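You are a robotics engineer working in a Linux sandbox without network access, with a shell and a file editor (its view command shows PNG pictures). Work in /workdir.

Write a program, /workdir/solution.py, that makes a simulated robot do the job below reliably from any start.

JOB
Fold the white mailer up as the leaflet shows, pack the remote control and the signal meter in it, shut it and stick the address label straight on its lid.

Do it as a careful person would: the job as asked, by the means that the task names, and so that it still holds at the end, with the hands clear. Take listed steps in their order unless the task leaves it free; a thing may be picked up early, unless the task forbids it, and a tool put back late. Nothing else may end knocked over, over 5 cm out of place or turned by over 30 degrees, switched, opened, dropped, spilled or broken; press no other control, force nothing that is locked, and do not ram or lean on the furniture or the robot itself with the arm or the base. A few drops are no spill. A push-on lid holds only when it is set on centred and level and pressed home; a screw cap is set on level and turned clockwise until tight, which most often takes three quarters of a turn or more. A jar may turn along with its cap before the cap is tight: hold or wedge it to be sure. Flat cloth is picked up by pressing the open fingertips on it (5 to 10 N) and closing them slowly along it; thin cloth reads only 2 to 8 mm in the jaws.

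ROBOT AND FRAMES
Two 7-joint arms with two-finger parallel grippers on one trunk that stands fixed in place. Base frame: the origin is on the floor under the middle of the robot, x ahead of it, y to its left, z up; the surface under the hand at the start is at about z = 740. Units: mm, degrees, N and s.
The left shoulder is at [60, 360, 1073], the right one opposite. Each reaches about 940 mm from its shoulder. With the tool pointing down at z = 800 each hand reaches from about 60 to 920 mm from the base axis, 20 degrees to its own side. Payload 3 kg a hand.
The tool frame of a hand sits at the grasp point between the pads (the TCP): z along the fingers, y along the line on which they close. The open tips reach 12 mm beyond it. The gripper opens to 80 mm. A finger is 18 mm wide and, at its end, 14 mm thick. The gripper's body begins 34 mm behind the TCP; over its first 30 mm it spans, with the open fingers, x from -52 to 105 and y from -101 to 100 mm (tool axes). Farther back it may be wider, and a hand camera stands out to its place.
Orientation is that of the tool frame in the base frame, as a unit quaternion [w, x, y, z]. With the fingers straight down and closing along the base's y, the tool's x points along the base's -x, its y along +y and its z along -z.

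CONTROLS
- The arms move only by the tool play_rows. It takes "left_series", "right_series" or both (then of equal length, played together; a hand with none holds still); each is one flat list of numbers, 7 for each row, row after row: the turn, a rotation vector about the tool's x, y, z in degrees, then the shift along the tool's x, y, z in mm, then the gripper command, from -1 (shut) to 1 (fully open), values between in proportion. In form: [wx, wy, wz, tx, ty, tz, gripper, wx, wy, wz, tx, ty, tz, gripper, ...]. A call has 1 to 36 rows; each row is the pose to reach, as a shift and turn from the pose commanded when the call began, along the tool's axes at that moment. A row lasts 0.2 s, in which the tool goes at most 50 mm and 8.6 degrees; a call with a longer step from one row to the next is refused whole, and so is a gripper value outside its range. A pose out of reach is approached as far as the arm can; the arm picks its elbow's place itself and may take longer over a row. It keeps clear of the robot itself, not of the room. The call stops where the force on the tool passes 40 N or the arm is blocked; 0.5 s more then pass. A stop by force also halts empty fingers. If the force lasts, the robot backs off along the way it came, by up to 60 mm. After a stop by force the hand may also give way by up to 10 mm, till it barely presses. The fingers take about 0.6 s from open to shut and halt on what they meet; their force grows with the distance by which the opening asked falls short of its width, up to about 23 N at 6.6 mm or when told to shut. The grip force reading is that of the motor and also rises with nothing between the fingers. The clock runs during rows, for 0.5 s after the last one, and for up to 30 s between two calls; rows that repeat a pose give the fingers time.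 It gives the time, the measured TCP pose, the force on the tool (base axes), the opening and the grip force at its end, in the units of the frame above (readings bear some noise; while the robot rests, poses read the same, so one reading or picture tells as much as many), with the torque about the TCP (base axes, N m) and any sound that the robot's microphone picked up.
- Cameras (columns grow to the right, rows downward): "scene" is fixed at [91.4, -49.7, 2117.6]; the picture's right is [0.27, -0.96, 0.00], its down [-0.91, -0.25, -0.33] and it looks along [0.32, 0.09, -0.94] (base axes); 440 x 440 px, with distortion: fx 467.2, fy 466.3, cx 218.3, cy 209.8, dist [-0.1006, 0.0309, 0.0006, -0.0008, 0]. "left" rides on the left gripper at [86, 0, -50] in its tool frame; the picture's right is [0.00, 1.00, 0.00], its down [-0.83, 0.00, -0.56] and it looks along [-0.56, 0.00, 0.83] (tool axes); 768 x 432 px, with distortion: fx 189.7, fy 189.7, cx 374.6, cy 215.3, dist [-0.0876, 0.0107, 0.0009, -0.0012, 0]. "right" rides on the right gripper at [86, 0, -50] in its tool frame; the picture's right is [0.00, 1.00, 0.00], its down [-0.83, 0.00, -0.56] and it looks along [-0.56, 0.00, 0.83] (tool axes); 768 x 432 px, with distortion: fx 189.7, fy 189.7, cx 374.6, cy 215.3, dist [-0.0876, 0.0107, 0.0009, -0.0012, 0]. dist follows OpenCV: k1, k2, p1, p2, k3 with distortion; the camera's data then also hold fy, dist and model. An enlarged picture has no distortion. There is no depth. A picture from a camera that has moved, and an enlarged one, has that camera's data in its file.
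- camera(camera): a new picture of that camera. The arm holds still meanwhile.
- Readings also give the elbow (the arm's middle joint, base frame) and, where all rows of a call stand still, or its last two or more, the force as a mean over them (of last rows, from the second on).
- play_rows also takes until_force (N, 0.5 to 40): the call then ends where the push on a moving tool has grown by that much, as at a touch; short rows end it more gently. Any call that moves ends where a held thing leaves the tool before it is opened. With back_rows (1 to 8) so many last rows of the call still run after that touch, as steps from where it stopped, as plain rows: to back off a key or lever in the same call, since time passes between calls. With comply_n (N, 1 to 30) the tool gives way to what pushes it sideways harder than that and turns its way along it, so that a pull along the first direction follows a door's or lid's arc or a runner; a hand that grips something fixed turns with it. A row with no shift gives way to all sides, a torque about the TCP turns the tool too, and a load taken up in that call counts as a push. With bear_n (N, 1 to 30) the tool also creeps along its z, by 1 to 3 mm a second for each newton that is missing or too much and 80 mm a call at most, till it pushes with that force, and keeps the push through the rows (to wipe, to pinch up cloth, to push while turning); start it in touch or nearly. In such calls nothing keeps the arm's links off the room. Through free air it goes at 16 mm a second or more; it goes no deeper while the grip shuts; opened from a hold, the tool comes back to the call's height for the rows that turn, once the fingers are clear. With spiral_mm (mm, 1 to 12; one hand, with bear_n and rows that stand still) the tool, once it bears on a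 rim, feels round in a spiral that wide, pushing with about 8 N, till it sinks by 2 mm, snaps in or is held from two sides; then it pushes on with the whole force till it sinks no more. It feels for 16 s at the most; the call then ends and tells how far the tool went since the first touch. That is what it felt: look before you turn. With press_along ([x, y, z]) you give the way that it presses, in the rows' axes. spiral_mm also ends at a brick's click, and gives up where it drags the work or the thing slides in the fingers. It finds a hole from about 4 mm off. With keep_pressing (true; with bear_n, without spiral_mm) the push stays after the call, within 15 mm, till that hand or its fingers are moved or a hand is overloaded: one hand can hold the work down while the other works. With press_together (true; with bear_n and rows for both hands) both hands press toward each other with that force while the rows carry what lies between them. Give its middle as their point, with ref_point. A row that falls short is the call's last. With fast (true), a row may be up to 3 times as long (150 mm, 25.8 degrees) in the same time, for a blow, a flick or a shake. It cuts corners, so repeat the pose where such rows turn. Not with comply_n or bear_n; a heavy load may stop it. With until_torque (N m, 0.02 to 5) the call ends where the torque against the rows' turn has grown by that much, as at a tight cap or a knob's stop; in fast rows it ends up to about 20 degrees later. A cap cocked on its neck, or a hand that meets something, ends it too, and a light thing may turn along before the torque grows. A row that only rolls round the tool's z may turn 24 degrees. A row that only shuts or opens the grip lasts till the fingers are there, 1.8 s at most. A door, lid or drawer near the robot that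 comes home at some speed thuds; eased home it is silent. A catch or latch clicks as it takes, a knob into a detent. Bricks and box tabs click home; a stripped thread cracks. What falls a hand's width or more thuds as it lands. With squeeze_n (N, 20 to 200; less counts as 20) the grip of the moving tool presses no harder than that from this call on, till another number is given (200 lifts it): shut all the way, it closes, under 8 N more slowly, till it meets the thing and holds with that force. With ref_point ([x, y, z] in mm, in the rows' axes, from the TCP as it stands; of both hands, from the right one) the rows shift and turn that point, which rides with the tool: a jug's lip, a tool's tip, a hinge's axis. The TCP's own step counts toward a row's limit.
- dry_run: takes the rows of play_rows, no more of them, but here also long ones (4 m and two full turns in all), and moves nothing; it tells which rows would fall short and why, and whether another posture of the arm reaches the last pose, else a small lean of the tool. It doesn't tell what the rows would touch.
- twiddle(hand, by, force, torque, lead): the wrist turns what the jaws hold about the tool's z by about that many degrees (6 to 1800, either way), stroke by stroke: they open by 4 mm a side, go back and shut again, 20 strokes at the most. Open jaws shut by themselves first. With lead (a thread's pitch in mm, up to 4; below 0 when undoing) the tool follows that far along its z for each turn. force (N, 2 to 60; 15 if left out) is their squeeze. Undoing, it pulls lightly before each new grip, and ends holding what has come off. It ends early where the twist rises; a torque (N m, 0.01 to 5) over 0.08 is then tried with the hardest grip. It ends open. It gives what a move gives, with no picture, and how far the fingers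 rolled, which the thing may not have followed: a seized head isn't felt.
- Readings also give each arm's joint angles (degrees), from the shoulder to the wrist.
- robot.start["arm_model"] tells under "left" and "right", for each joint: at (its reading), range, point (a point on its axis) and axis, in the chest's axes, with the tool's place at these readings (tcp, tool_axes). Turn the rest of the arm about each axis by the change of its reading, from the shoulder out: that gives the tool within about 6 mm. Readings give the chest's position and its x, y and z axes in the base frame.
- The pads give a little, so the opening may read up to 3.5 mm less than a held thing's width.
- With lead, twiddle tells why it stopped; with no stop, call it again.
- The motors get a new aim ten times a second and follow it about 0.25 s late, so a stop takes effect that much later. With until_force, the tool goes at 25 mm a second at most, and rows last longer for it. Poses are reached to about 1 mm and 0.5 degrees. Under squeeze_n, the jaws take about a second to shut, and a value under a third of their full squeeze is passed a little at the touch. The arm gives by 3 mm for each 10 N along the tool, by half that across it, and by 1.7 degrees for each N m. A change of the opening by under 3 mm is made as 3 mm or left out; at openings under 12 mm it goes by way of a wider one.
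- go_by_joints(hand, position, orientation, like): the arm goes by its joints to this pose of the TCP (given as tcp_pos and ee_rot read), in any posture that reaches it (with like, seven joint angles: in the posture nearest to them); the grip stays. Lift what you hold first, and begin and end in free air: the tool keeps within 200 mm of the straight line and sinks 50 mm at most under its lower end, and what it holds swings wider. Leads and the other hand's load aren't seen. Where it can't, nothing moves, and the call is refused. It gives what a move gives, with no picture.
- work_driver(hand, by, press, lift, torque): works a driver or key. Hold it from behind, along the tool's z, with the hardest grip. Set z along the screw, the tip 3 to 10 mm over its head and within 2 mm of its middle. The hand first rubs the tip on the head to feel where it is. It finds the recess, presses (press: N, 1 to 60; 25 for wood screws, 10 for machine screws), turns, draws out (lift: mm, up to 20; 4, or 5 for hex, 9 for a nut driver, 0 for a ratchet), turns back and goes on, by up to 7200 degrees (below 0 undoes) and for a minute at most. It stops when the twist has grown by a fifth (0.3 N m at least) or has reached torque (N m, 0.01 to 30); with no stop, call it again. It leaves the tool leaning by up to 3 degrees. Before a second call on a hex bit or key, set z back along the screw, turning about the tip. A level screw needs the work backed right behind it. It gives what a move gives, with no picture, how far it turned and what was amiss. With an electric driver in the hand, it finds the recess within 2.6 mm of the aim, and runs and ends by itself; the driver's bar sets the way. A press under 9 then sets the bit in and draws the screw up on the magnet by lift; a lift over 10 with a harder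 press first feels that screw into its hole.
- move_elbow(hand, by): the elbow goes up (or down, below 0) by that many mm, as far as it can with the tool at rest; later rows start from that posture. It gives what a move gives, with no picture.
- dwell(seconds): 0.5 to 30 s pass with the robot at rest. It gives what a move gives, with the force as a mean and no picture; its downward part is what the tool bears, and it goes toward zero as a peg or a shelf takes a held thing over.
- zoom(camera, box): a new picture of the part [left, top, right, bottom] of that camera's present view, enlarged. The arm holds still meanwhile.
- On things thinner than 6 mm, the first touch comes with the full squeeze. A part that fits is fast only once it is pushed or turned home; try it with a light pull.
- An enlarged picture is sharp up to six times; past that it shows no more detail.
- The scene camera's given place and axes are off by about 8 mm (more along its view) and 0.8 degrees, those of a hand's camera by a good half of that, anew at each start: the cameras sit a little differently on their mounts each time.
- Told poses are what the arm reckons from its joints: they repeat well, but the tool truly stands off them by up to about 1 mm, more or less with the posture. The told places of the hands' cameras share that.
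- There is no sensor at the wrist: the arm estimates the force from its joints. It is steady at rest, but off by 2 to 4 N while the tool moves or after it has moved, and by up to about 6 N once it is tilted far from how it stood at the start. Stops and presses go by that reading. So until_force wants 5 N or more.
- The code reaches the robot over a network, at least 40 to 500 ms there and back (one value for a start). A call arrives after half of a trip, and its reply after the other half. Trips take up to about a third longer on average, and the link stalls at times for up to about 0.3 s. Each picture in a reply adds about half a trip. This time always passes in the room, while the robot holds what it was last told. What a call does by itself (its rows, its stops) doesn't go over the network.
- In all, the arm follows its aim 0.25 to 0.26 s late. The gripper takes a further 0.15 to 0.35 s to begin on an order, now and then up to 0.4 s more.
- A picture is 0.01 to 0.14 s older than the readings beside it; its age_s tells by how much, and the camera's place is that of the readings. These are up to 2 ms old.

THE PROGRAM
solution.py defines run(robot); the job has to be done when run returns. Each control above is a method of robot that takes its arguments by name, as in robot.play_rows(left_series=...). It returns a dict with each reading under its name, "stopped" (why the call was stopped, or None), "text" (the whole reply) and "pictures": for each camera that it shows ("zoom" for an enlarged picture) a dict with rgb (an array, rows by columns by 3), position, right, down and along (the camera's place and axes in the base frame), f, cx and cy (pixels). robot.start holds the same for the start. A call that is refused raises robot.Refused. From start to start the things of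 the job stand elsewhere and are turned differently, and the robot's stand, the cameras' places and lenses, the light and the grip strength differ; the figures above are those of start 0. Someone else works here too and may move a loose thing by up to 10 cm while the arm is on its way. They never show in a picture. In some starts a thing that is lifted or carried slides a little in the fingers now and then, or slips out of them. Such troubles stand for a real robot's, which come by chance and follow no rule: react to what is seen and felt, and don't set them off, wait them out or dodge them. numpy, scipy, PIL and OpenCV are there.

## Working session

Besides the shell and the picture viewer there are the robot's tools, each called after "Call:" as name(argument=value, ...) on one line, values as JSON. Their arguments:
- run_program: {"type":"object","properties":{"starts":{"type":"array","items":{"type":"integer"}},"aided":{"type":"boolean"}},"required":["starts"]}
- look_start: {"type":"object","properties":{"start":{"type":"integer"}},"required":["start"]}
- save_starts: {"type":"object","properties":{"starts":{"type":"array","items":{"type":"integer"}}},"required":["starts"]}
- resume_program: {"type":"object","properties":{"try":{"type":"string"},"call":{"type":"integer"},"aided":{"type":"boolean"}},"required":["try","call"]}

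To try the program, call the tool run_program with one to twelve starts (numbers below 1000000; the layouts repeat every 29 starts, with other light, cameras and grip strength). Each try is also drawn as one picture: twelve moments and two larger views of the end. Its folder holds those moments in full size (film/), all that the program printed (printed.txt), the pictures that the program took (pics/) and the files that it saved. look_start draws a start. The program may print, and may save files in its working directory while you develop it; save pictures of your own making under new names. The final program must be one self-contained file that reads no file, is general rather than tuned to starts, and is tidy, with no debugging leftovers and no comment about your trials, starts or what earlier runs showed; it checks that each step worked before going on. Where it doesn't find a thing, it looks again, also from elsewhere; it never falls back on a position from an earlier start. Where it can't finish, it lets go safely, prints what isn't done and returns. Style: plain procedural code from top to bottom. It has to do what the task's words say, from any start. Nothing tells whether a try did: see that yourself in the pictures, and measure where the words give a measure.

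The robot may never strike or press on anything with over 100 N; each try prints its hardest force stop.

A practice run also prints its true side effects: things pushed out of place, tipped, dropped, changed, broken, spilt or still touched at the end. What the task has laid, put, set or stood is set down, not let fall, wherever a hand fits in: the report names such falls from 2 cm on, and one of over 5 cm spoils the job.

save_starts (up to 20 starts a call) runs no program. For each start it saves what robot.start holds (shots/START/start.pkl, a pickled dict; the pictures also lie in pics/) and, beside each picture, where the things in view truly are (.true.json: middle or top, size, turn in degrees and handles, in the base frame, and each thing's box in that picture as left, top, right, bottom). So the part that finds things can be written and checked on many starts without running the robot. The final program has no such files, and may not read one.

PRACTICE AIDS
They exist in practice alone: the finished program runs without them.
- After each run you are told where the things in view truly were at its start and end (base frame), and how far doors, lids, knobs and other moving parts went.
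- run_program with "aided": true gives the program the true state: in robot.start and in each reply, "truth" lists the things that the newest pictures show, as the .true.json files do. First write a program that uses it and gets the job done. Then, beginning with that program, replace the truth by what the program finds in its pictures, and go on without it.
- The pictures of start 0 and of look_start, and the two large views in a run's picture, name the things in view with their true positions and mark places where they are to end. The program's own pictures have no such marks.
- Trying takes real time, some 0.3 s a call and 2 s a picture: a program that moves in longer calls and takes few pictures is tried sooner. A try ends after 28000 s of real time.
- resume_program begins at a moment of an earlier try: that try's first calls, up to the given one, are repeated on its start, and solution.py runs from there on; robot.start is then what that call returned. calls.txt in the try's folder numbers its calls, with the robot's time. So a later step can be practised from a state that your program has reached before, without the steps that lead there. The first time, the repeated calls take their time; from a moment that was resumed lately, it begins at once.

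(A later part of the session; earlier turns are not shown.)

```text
truly, at the end (base frame, mm): signal meter middle [423.0, 112.0, 767.0], turned 178.0 degrees; address label middle [446.0, 102.0, 800.0], turned 0.0 degrees; white mailer lid middle [424.0, 104.0, 798.0], turned to 91.5 degrees (shut 90.0, open 0.0); white mailer back wall middle [424.0, 154.0, 771.0], turned to 91.1 degrees (shut 90.0, open 0.0); white mailer right wall top middle [517.0, 103.0, 800.0], turned to 92.1 degrees (shut 90.0, open 0.0); white mailer front wall middle [424.0, 51.0, 771.0], turned to 89.3 degrees (shut 90.0, open 0.0); white mailer tuck flap middle [424.0, 54.0, 770.0], turned to 88.1 degrees (shut 90.0, open 0.0); white mailer right lid wing middle [508.0, 104.0, 777.0], turned to 90.4 degrees (shut 90.0, open 0.0); white mailer right inner wall middle [513.0, 103.0, 772.0], turned to 87.2 degrees (shut 90.0, open 0.0); white mailer left wall top middle [331.0, 103.0, 800.0], turned to 93.9 degrees (shut 90.0, open 0.0); white mailer right outer wall middle [520.0, 103.0, 771.0], turned to 89.5 degrees (shut 90.0, open 0.0); white mailer left front ear middle [331.0, 74.0, 770.0], turned to 89.4 degrees (shut 90.0, open 0.0); white mailer left lid wing middle [339.0, 105.0, 777.0], turned to 89.8 degrees (shut 90.0, open 0.0); white mailer left inner wall middle [335.0, 103.0, 771.0], turned to 85.4 degrees (shut 90.0, open 0.0); white mailer left outer wall middle [328.0, 103.0, 771.0], turned to 89.6 degrees (shut 90.0, open 0.0); label feeder middle [591.0, -222.0, 777.0], turned -54.0 degrees
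truly, parts that move: white mailer left front ear turns from 90 (shut) to 0 (open) degrees: -0 at the start, -36 to 144.4 on the way, 89.4 at the end; white mailer right back ear turns from 90 (shut) to 0 (open) degrees: 0 at the start, -33.7 to 147.8 on the way, 89.5 at the end; white mailer right lid wing turns from 90 (shut) to 0 (open) degrees: 0 at the start, 0 to 152.7 on the way, 90.4 at the end; white mailer right inner wall turns from 90 (shut) to 0 (open) degrees: -0 at the start, -0 to 112.8 on the way, 87.2 at the end; white mailer right wall top turns from 90 (shut) to 0 (open) degrees: -0 at the start, -0.4 to 92.4 on the way, 92.1 at the end; white mailer right outer wall turns from 90 (shut) to 0 (open) degrees: -0 at the start, -0.3 to 90.5 on the way, 89.5 at the end; white mailer left wall top turns from 90 (shut) to 0 (open) degrees: -0 at the start, -0.4 to 98.2 on the way, 93.9 at the end; white mailer left outer wall turns from 90 (shut) to 0 (open) degrees: -0 at the start, -0.5 to 90.4 on the way, 89.6 at the end
Trouble: a move was stopped: stopped in row 1 (left hand): the force on the tool passed its limit at 40 N (the readings are from after the stop); the commanded pose is now the measured one
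Trouble: the remote slipped out of the fingers
The mailer is folded, packed, shut and labelled.

start 195: the program ran to its end; ended at 1086 s after 538 calls; force stops 0; side effects: none; picture: runs/127_start195/film.png
truly, at the start (base frame, mm): white mailer middle [556.0, 108.0, 741.0], turned 166.0 degrees; remote control middle [488.0, 390.0, 748.0], turned -57.0 degrees; white mailer inside top [555.0, 104.0, 743.0], turned 166.0 degrees; signal meter middle [770.0, 356.0, 748.0], turned 7.0 degrees; address label middle [523.0, -337.0, 815.0], turned -114.0 degrees; white mailer right front ear middle [463.0, 213.0, 741.0], turned to -0.0 degrees (shut 90.0, open 0.0); white mailer right inner wall middle [371.0, 154.0, 741.0], turned to -0.0 degrees (shut 90.0, open 0.0); white mailer right wall top middle [402.0, 146.0, 741.0], turned to -0.0 degrees (shut 90.0, open 0.0); white mailer right lid wing middle [414.0, -22.0, 741.0], turned to 0.0 degrees (shut 90.0, open 0.0); white mailer right outer wall middle [434.0, 138.0, 741.0], turned to -0.0 degrees (shut 90.0, open 0.0); white mailer front wall middle [575.0, 186.0, 741.0], turned to 0.0 degrees (shut 90.0, open 0.0); white mailer tuck flap middle [499.0, -121.0, 741.0], turned to -0.0 degrees (shut 90.0, open 0.0); white mailer lid middle [517.0, -48.0, 741.0], turned to -0.0 degrees (shut 90.0, open 0.0); white mailer right back ear middle [425.0, 59.0, 741.0], turned to 0.0 degrees (shut 90.0, open 0.0); white mailer back wall middle [536.0, 29.0, 741.0], turned to -0.0 degrees (shut 90.0, open 0.0); white mailer left lid wing middle [620.0, -73.0, 741.0], turned to 0.0 degrees (shut 90.0, open 0.0)
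truly, at the end (base frame, mm): signal meter middle [472.0, 20.0, 767.0], turned -180.0 degrees; address label middle [495.0, 15.0, 800.0], turned 0.0 degrees; white mailer lid middle [472.0, 16.0, 798.0], turned to 91.5 degrees (shut 90.0, open 0.0); white mailer front wall middle [473.0, -37.0, 771.0], turned to 89.3 degrees (shut 90.0, open 0.0); white mailer back wall middle [472.0, 66.0, 771.0], turned to 91.1 degrees (shut 90.0, open 0.0); white mailer right wall top middle [565.0, 16.0, 800.0], turned to 92.9 degrees (shut 90.0, open 0.0); white mailer tuck flap middle [473.0, -34.0, 770.0], turned to 88.1 degrees (shut 90.0, open 0.0); white mailer right lid wing middle [557.0, 17.0, 777.0], turned to 89.0 degrees (shut 90.0, open 0.0); white mailer right inner wall middle [561.0, 16.0, 771.0], turned to 86.4 degrees (shut 90.0, open 0.0); white mailer right outer wall middle [568.0, 16.0, 771.0], turned to 89.5 degrees (shut 90.0, open 0.0); white mailer left wall top middle [380.0, 15.0, 800.0], turned to 93.5 degrees (shut 90.0, open 0.0); white mailer left front ear middle [380.0, -15.0, 770.0], turned to 89.4 degrees (shut 90.0, open 0.0); white mailer left lid wing middle [388.0, 16.0, 777.0], turned to 89.0 degrees (shut 90.0, open 0.0); white mailer left inner wall middle [384.0, 15.0, 771.0], turned to 85.7 degrees (shut 90.0, open 0.0); white mailer left outer wall middle [376.0, 15.0, 771.0], turned to 89.5 degrees (shut 90.0, open 0.0); label feeder middle [561.0, -354.0, 777.0], turned -114.0 degrees
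truly, parts that move: white mailer right front ear turns from 90 (shut) to 0 (open) degrees: -0 at the start, -33.3 to 144.1 on the way, 89.4 at the end; white mailer right inner wall turns from 90 (shut) to 0 (open) degrees: -0 at the start, -0 to 111.3 on the way, 86.4 at the end; white mailer right wall top turns from 90 (shut) to 0 (open) degrees: -0 at the start, -0.4 to 93.1 on the way, 92.9 at the end; white mailer right lid wing turns from 90 (shut) to 0 (open) degrees: 0 at the start, 0 to 149.9 on the way, 89 at the end; white mailer right outer wall turns from 90 (shut) to 0 (open) degrees: -0 at the start, -0.3 to 90.5 on the way, 89.5 at the end; white mailer front wall turns from 90 (shut) to 0 (open) degrees: 0 at the start, 0 to 149.9 on the way, 89.3 at the end; white mailer tuck flap turns from 90 (shut) to 0 (open) degrees: -0 at the start, -0 to 114.8 on the way, 88.1 at the end; white mailer lid turns from 90 (shut) to 0 (open) degrees: -0 at the start, -140 to 91.5 on the way, 91.5 at the end
The mailer is folded, packed, shut and labelled.

start 196: the program ran to its end; ended at 1146 s after 558 calls; force stops 0; side effects: none; picture: runs/127_start196/film.png
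truly, at the start (base frame, mm): white mailer middle [451.0, -65.0, 741.0], turned -82.0 degrees; remote control middle [557.0, 352.0, 748.0], turned -95.0 degrees; white mailer inside top [455.0, -64.0, 743.0], turned -82.0 degrees; signal meter middle [555.0, 186.0, 748.0], turned -90.0 degrees; address label middle [482.0, -362.0, 815.0], turned -114.0 degrees; white mailer right back ear middle [545.0, -168.0, 741.0], turned to 0.0 degrees (shut 90.0, open 0.0); label feeder middle [519.0, -379.0, 777.0], turned -114.0 degrees; white mailer right lid wing middle [625.0, -148.0, 741.0], turned to 0.0 degrees (shut 90.0, open 0.0); white mailer right inner wall middle [477.0, -253.0, 741.0], turned to 0.0 degrees (shut 90.0, open 0.0); white mailer right wall top middle [472.0, -222.0, 741.0], turned to 0.0 degrees (shut 90.0, open 0.0); white mailer right outer wall middle [468.0, -189.0, 741.0], turned to -0.0 degrees (shut 90.0, open 0.0); leaflet middle [816.0, -57.0, 873.0], turned -95.0 degrees; white mailer back wall middle [532.0, -54.0, 741.0], turned to -0.0 degrees (shut 90.0, open 0.0); white mailer lid middle [610.0, -43.0, 741.0], turned to -0.0 degrees (shut 90.0, open 0.0); white mailer right front ear middle [388.0, -189.0, 741.0], turned to -0.0 degrees (shut 90.0, open 0.0); white mailer tuck flap middle [685.0, -33.0, 741.0], turned to -0.0 degrees (shut 90.0, open 0.0)
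truly, at the end (base frame, mm): signal meter middle [441.0, 19.0, 767.0], turned 1.0 degrees; address label middle [470.0, 11.0, 800.0], turned 0.0 degrees; white mailer lid middle [447.0, 12.0, 798.0], turned to 91.5 degrees (shut 90.0, open 0.0); white mailer back wall middle [447.0, 62.0, 771.0], turned to 91.1 degrees (shut 90.0, open 0.0); white mailer right wall top middle [540.0, 12.0, 800.0], turned to 92.6 degrees (shut 90.0, open 0.0); white mailer front wall middle [447.0, -41.0, 771.0], turned to 89.3 degrees (shut 90.0, open 0.0); white mailer tuck flap middle [447.0, -38.0, 770.0], turned to 88.0 degrees (shut 90.0, open 0.0); white mailer right lid wing middle [532.0, 13.0, 777.0], turned to 90.0 degrees (shut 90.0, open 0.0); white mailer right inner wall middle [536.0, 12.0, 772.0], turned to 86.7 degrees (shut 90.0, open 0.0); white mailer right outer wall middle [543.0, 12.0, 771.0], turned to 89.5 degrees (shut 90.0, open 0.0); white mailer left wall top middle [354.0, 10.0, 800.0], turned to 93.8 degrees (shut 90.0, open 0.0); white mailer left front ear middle [355.0, -19.0, 770.0], turned to 89.4 degrees (shut 90.0, open 0.0); white mailer left lid wing middle [363.0, 12.0, 777.0], turned to 90.0 degrees (shut 90.0, open 0.0); white mailer left inner wall middle [358.0, 10.0, 771.0], turned to 85.5 degrees (shut 90.0, open 0.0); white mailer left outer wall middle [351.0, 10.0, 771.0], turned to 89.5 degrees (shut 90.0, open 0.0); label feeder middle [519.0, -379.0, 777.0], turned -114.0 degrees
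truly, parts that move: white mailer right back ear turns from 90 (shut) to 0 (open) degrees: 0 at the start, -48.4 to 147.5 on the way, 89.5 at the end; white mailer right lid wing turns from 90 (shut) to 0 (open) degrees: 0 at the start, 0 to 152.9 on the way, 90 at the end; white mailer right inner wall turns from 90 (shut) to 0 (open) degrees: 0 at the start, 0 to 111.5 on the way, 86.7 at the end; white mailer right wall top turns from 90 (shut) to 0 (open) degrees: 0 at the start, -0.4 to 92.8 on the way, 92.6 at the end; white mailer right outer wall turns from 90 (shut) to 0 (open) degrees: -0 at the start, -0.2 to 90.5 on the way, 89.5 at the end; white mailer back wall turns from 90 (shut) to 0 (open) degrees: -0 at the start, -0 to 152.3 on the way, 91.1 at the end; white mailer lid turns from 90 (shut) to 0 (open) degrees: -0 at the start, -140 to 91.5 on the way, 91.5 at the end; white mailer right front ear turns from 90 (shut) to 0 (open) degrees: -0 at the start, -37.8 to 143.3 on the way, 89.4 at the end
The mailer is folded, packed, shut and labelled.

start 197: the program ran to its end; ended at 1283 s after 622 calls; force stops 0; side effects: none; picture: runs/127_start197/film.png
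truly, at the start (base frame, mm): white mailer middle [449.0, 100.0, 741.0], turned 42.0 degrees; remote control middle [455.0, 452.0, 748.0], turned 10.0 degrees; white mailer inside top [447.0, 103.0, 743.0], turned 42.0 degrees; signal meter middle [573.0, 334.0, 748.0], turned 104.0 degrees; address label middle [389.0, -262.0, 815.0], turned -61.0 degrees; white mailer right lid wing middle [421.0, 291.0, 741.0], turned to 0.0 degrees (shut 90.0, open 0.0); white mailer right back ear middle [482.0, 236.0, 741.0], turned to 0.0 degrees (shut 90.0, open 0.0); white mailer tuck flap middle [292.0, 276.0, 741.0], turned to -0.0 degrees (shut 90.0, open 0.0); white mailer left front ear middle [417.0, -36.0, 741.0], turned to -0.0 degrees (shut 90.0, open 0.0); white mailer right inner wall middle [591.0, 227.0, 741.0], turned to -0.0 degrees (shut 90.0, open 0.0); white mailer lid middle [342.0, 220.0, 741.0], turned to -0.0 degrees (shut 90.0, open 0.0); white mailer right wall top middle [567.0, 206.0, 741.0], turned to -0.0 degrees (shut 90.0, open 0.0); white mailer left outer wall middle [356.0, 17.0, 741.0], turned to -0.0 degrees (shut 90.0, open 0.0); label feeder middle [425.0, -242.0, 777.0], turned -61.0 degrees; white mailer left wall top middle [331.0, -5.0, 741.0], turned to -0.0 degrees (shut 90.0, open 0.0); white mailer left inner wall middle [307.0, -26.0, 741.0], turned to -0.0 degrees (shut 90.0, open 0.0)
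truly, at the end (base frame, mm): white mailer inside top [456.0, 215.0, 743.0], turned -179.0 degrees; signal meter middle [455.0, 214.0, 767.0], turned 1.0 degrees; address label middle [433.0, 219.0, 800.0], turned -178.0 degrees; white mailer lid middle [455.0, 218.0, 798.0], turned to 91.5 degrees (shut 90.0, open 0.0); white mailer back wall middle [456.0, 168.0, 771.0], turned to 91.1 degrees (shut 90.0, open 0.0); white mailer front wall middle [454.0, 271.0, 771.0], turned to 89.3 degrees (shut 90.0, open 0.0); white mailer left wall top middle [548.0, 220.0, 800.0], turned to 93.7 degrees (shut 90.0, open 0.0); white mailer tuck flap middle [455.0, 268.0, 770.0], turned to 88.0 degrees (shut 90.0, open 0.0); white mailer left lid wing middle [540.0, 219.0, 777.0], turned to 90.1 degrees (shut 90.0, open 0.0); white mailer right wall top middle [363.0, 217.0, 800.0], turned to 92.1 degrees (shut 90.0, open 0.0); white mailer left inner wall middle [544.0, 220.0, 771.0], turned to 85.6 degrees (shut 90.0, open 0.0); white mailer left outer wall middle [551.0, 221.0, 771.0], turned to 89.5 degrees (shut 90.0, open 0.0); white mailer right lid wing middle [371.0, 216.0, 777.0], turned to 89.6 degrees (shut 90.0, open 0.0); white mailer right inner wall middle [367.0, 217.0, 772.0], turned to 87.2 degrees (shut 90.0, open 0.0); white mailer right outer wall middle [359.0, 217.0, 771.0], turned to 89.5 degrees (shut 90.0, open 0.0); leaflet middle [813.0, -13.0, 873.0], turned -94.0 degrees
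truly, parts that move: white mailer right lid wing turns from 90 (shut) to 0 (open) degrees: 0 at the start, 0 to 151.6 on the way, 89.6 at the end; white mailer right back ear turns from 90 (shut) to 0 (open) degrees: 0 at the start, -42.8 to 148.1 on the way, 89.5 at the end; white mailer tuck flap turns from 90 (shut) to 0 (open) degrees: -0 at the start, -0 to 114.7 on the way, 88 at the end; white mailer left front ear turns from 90 (shut) to 0 (open) degrees: -0 at the start, -35.5 to 143.6 on the way, 89.4 at the end; white mailer right inner wall turns from 90 (shut) to 0 (open) degrees: -0 at the start, -0 to 115.8 on the way, 87.2 at the end; white mailer lid turns from 90 (shut) to 0 (open) degrees: -0 at the start, -140 to 91.5 on the way, 91.5 at the end; white mailer right wall top turns from 90 (shut) to 0 (open) degrees: -0 at the start, -0.4 to 92.3 on the way, 92.1 at the end; white mailer left outer wall turns from 90 (shut) to 0 (open) degrees: -0 at the start, -1.9 to 90.4 on the way, 89.5 at the end
The mailer is folded, packed, shut and labelled.

start 198: the program ran to its end; ended at 1151 s after 574 calls; force stops 0; side effects: none; picture: runs/127_start198/film.png
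truly, at the start (base frame, mm): white mailer middle [571.0, 155.0, 741.0], turned 136.0 degrees; remote control middle [555.0, 496.0, 748.0], turned 103.0 degrees; white mailer inside top [569.0, 152.0, 743.0], turned 136.0 degrees; signal meter middle [739.0, 428.0, 748.0], turned -125.0 degrees; address label middle [533.0, -290.0, 815.0], turned -53.0 degrees; white mailer left lid wing middle [535.0, -34.0, 741.0], turned to 0.0 degrees (shut 90.0, open 0.0); white mailer left back ear middle [598.0, 18.0, 741.0], turned to 0.0 degrees (shut 90.0, open 0.0); white mailer lid middle [459.0, 41.0, 741.0], turned to -0.0 degrees (shut 90.0, open 0.0); white mailer back wall middle [515.0, 97.0, 741.0], turned to -0.0 degrees (shut 90.0, open 0.0); white mailer tuck flap middle [406.0, -13.0, 741.0], turned to -0.0 degrees (shut 90.0, open 0.0); white mailer left outer wall middle [661.0, 67.0, 741.0], turned to -0.0 degrees (shut 90.0, open 0.0); white mailer left wall top middle [684.0, 44.0, 741.0], turned to -0.0 degrees (shut 90.0, open 0.0); white mailer left inner wall middle [707.0, 22.0, 741.0], turned to -0.0 degrees (shut 90.0, open 0.0); white mailer right lid wing middle [383.0, 115.0, 741.0], turned to 0.0 degrees (shut 90.0, open 0.0); white mailer right front ear middle [545.0, 292.0, 741.0], turned to -0.0 degrees (shut 90.0, open 0.0); white mailer right back ear middle [434.0, 179.0, 741.0], turned to 0.0 degrees (shut 90.0, open 0.0)
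truly, at the end (base frame, mm): white mailer inside top [472.0, 98.0, 743.0], turned -1.0 degrees; signal meter middle [473.0, 97.0, 767.0], turned 1.0 degrees; address label middle [494.0, 94.0, 800.0], turned -1.0 degrees; white mailer lid middle [472.0, 94.0, 798.0], turned to 91.5 degrees (shut 90.0, open 0.0); white mailer back wall middle [473.0, 144.0, 771.0], turned to 91.1 degrees (shut 90.0, open 0.0); white mailer front wall middle [471.0, 42.0, 771.0], turned to 89.3 degrees (shut 90.0, open 0.0); white mailer right wall top middle [565.0, 92.0, 800.0], turned to 93.7 degrees (shut 90.0, open 0.0); white mailer tuck flap middle [471.0, 45.0, 770.0], turned to 88.0 degrees (shut 90.0, open 0.0); white mailer right lid wing middle [556.0, 94.0, 777.0], turned to 90.2 degrees (shut 90.0, open 0.0); white mailer right inner wall middle [561.0, 92.0, 771.0], turned to 85.6 degrees (shut 90.0, open 0.0); white mailer left wall top middle [379.0, 95.0, 800.0], turned to 93.7 degrees (shut 90.0, open 0.0); white mailer right outer wall middle [568.0, 92.0, 771.0], turned to 89.5 degrees (shut 90.0, open 0.0); white mailer left lid wing middle [387.0, 96.0, 777.0], turned to 89.2 degrees (shut 90.0, open 0.0); white mailer left front ear middle [379.0, 65.0, 770.0], turned to 89.4 degrees (shut 90.0, open 0.0); white mailer left inner wall middle [383.0, 95.0, 771.0], turned to 85.6 degrees (shut 90.0, open 0.0); white mailer left outer wall middle [376.0, 95.0, 771.0], turned to 89.5 degrees (shut 90.0, open 0.0)
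truly, parts that move: white mailer left lid wing turns from 90 (shut) to 0 (open) degrees: 0 at the start, 0 to 153.5 on the way, 89.2 at the end; white mailer left back ear turns from 90 (shut) to 0 (open) degrees: 0 at the start, -49.1 to 147.5 on the way, 89.5 at the end; white mailer lid turns from 90 (shut) to 0 (open) degrees: -0 at the start, -140 to 91.5 on the way, 91.5 at the end; white mailer back wall turns from 90 (shut) to 0 (open) degrees: -0 at the start, -0 to 152.9 on the way, 91.1 at the end; white mailer tuck flap turns from 90 (shut) to 0 (open) degrees: -0 at the start, -0 to 114.6 on the way, 88 at the end; white mailer left outer wall turns from 90 (shut) to 0 (open) degrees: -0 at the start, -0 to 90.4 on the way, 89.5 at the end; white mailer left wall top turns from 90 (shut) to 0 (open) degrees: -0 at the start, -0.4 to 99 on the way, 93.7 at the end; white mailer left inner wall turns from 90 (shut) to 0 (open) degrees: -0 at the start, -0 to 111.1 on the way, 85.6 at the end
Trouble: the side wall did not roll over the ears
The mailer is folded, packed, shut and labelled.
```

```bash
cd /workdir && cat dev/endchk.py && python dev/endchk.py 127
```

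```text
import sys,glob,cv2,numpy as np,json
run=sys.argv[1]; rows=[]
for d in sorted(glob.glob(f'/workdir/runs/{run}_start*')):
    fs=sorted(glob.glob(d+'/pics/*zoom.png'),key=lambda f:int(f.split('/')[-1].split('_')[0]))
    best=[]
    for i,f in enumerate(fs):
        im=cv2.imread(f); h=cv2.cvtColor(im,cv2.COLOR_BGR2HSV)
        y=((h[...,0]>18)&(h[...,0]<38)&(h[...,1]>150)&(h[...,2]>60)).astype(np.uint8)
        y=cv2.morphologyEx(y,cv2.MORPH_OPEN,np.ones((3,3)))
        if y.mean()<0.002: continue
        ring=cv2.dilate(y,np.ones((121,121)))-cv2.dilate(y,np.ones((41,41)))
        w=((h[...,1]<70)&(h[...,2]>60))[ring>0].mean()
        if w>0.5 and i>len(fs)/2: best.append(i)
    k=best[0] if best else len(fs)-12
    pick=[fs[k],fs[k+1],fs[-1],sorted(glob.glob(d+'/film/*'))[-1]]
    row=[]
    for f in pick:
        im=cv2.imread(f); H,W=im.shape[:2]; s=min(H,W); im=im[(H-s)//2:(H+s)//2,(W-s)//2:(W+s)//2]
        im=cv2.resize(im,(230,230),interpolation=cv2.INTER_AREA)
        cv2.putText(im,d.split('start')[-1]+' '+f.split('/')[-1][:8],(3,14),0,0.45,(0,255,255),1); row.append(im)
    rows.append(np.hstack(row))
if len(rows)%2: rows.append(rows[0]*0)
cv2.imwrite(f'/tmp/end_{run}.png',np.vstack([np.hstack(rows[i:i+2]) for i in range(0,len(rows),2)]))
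```

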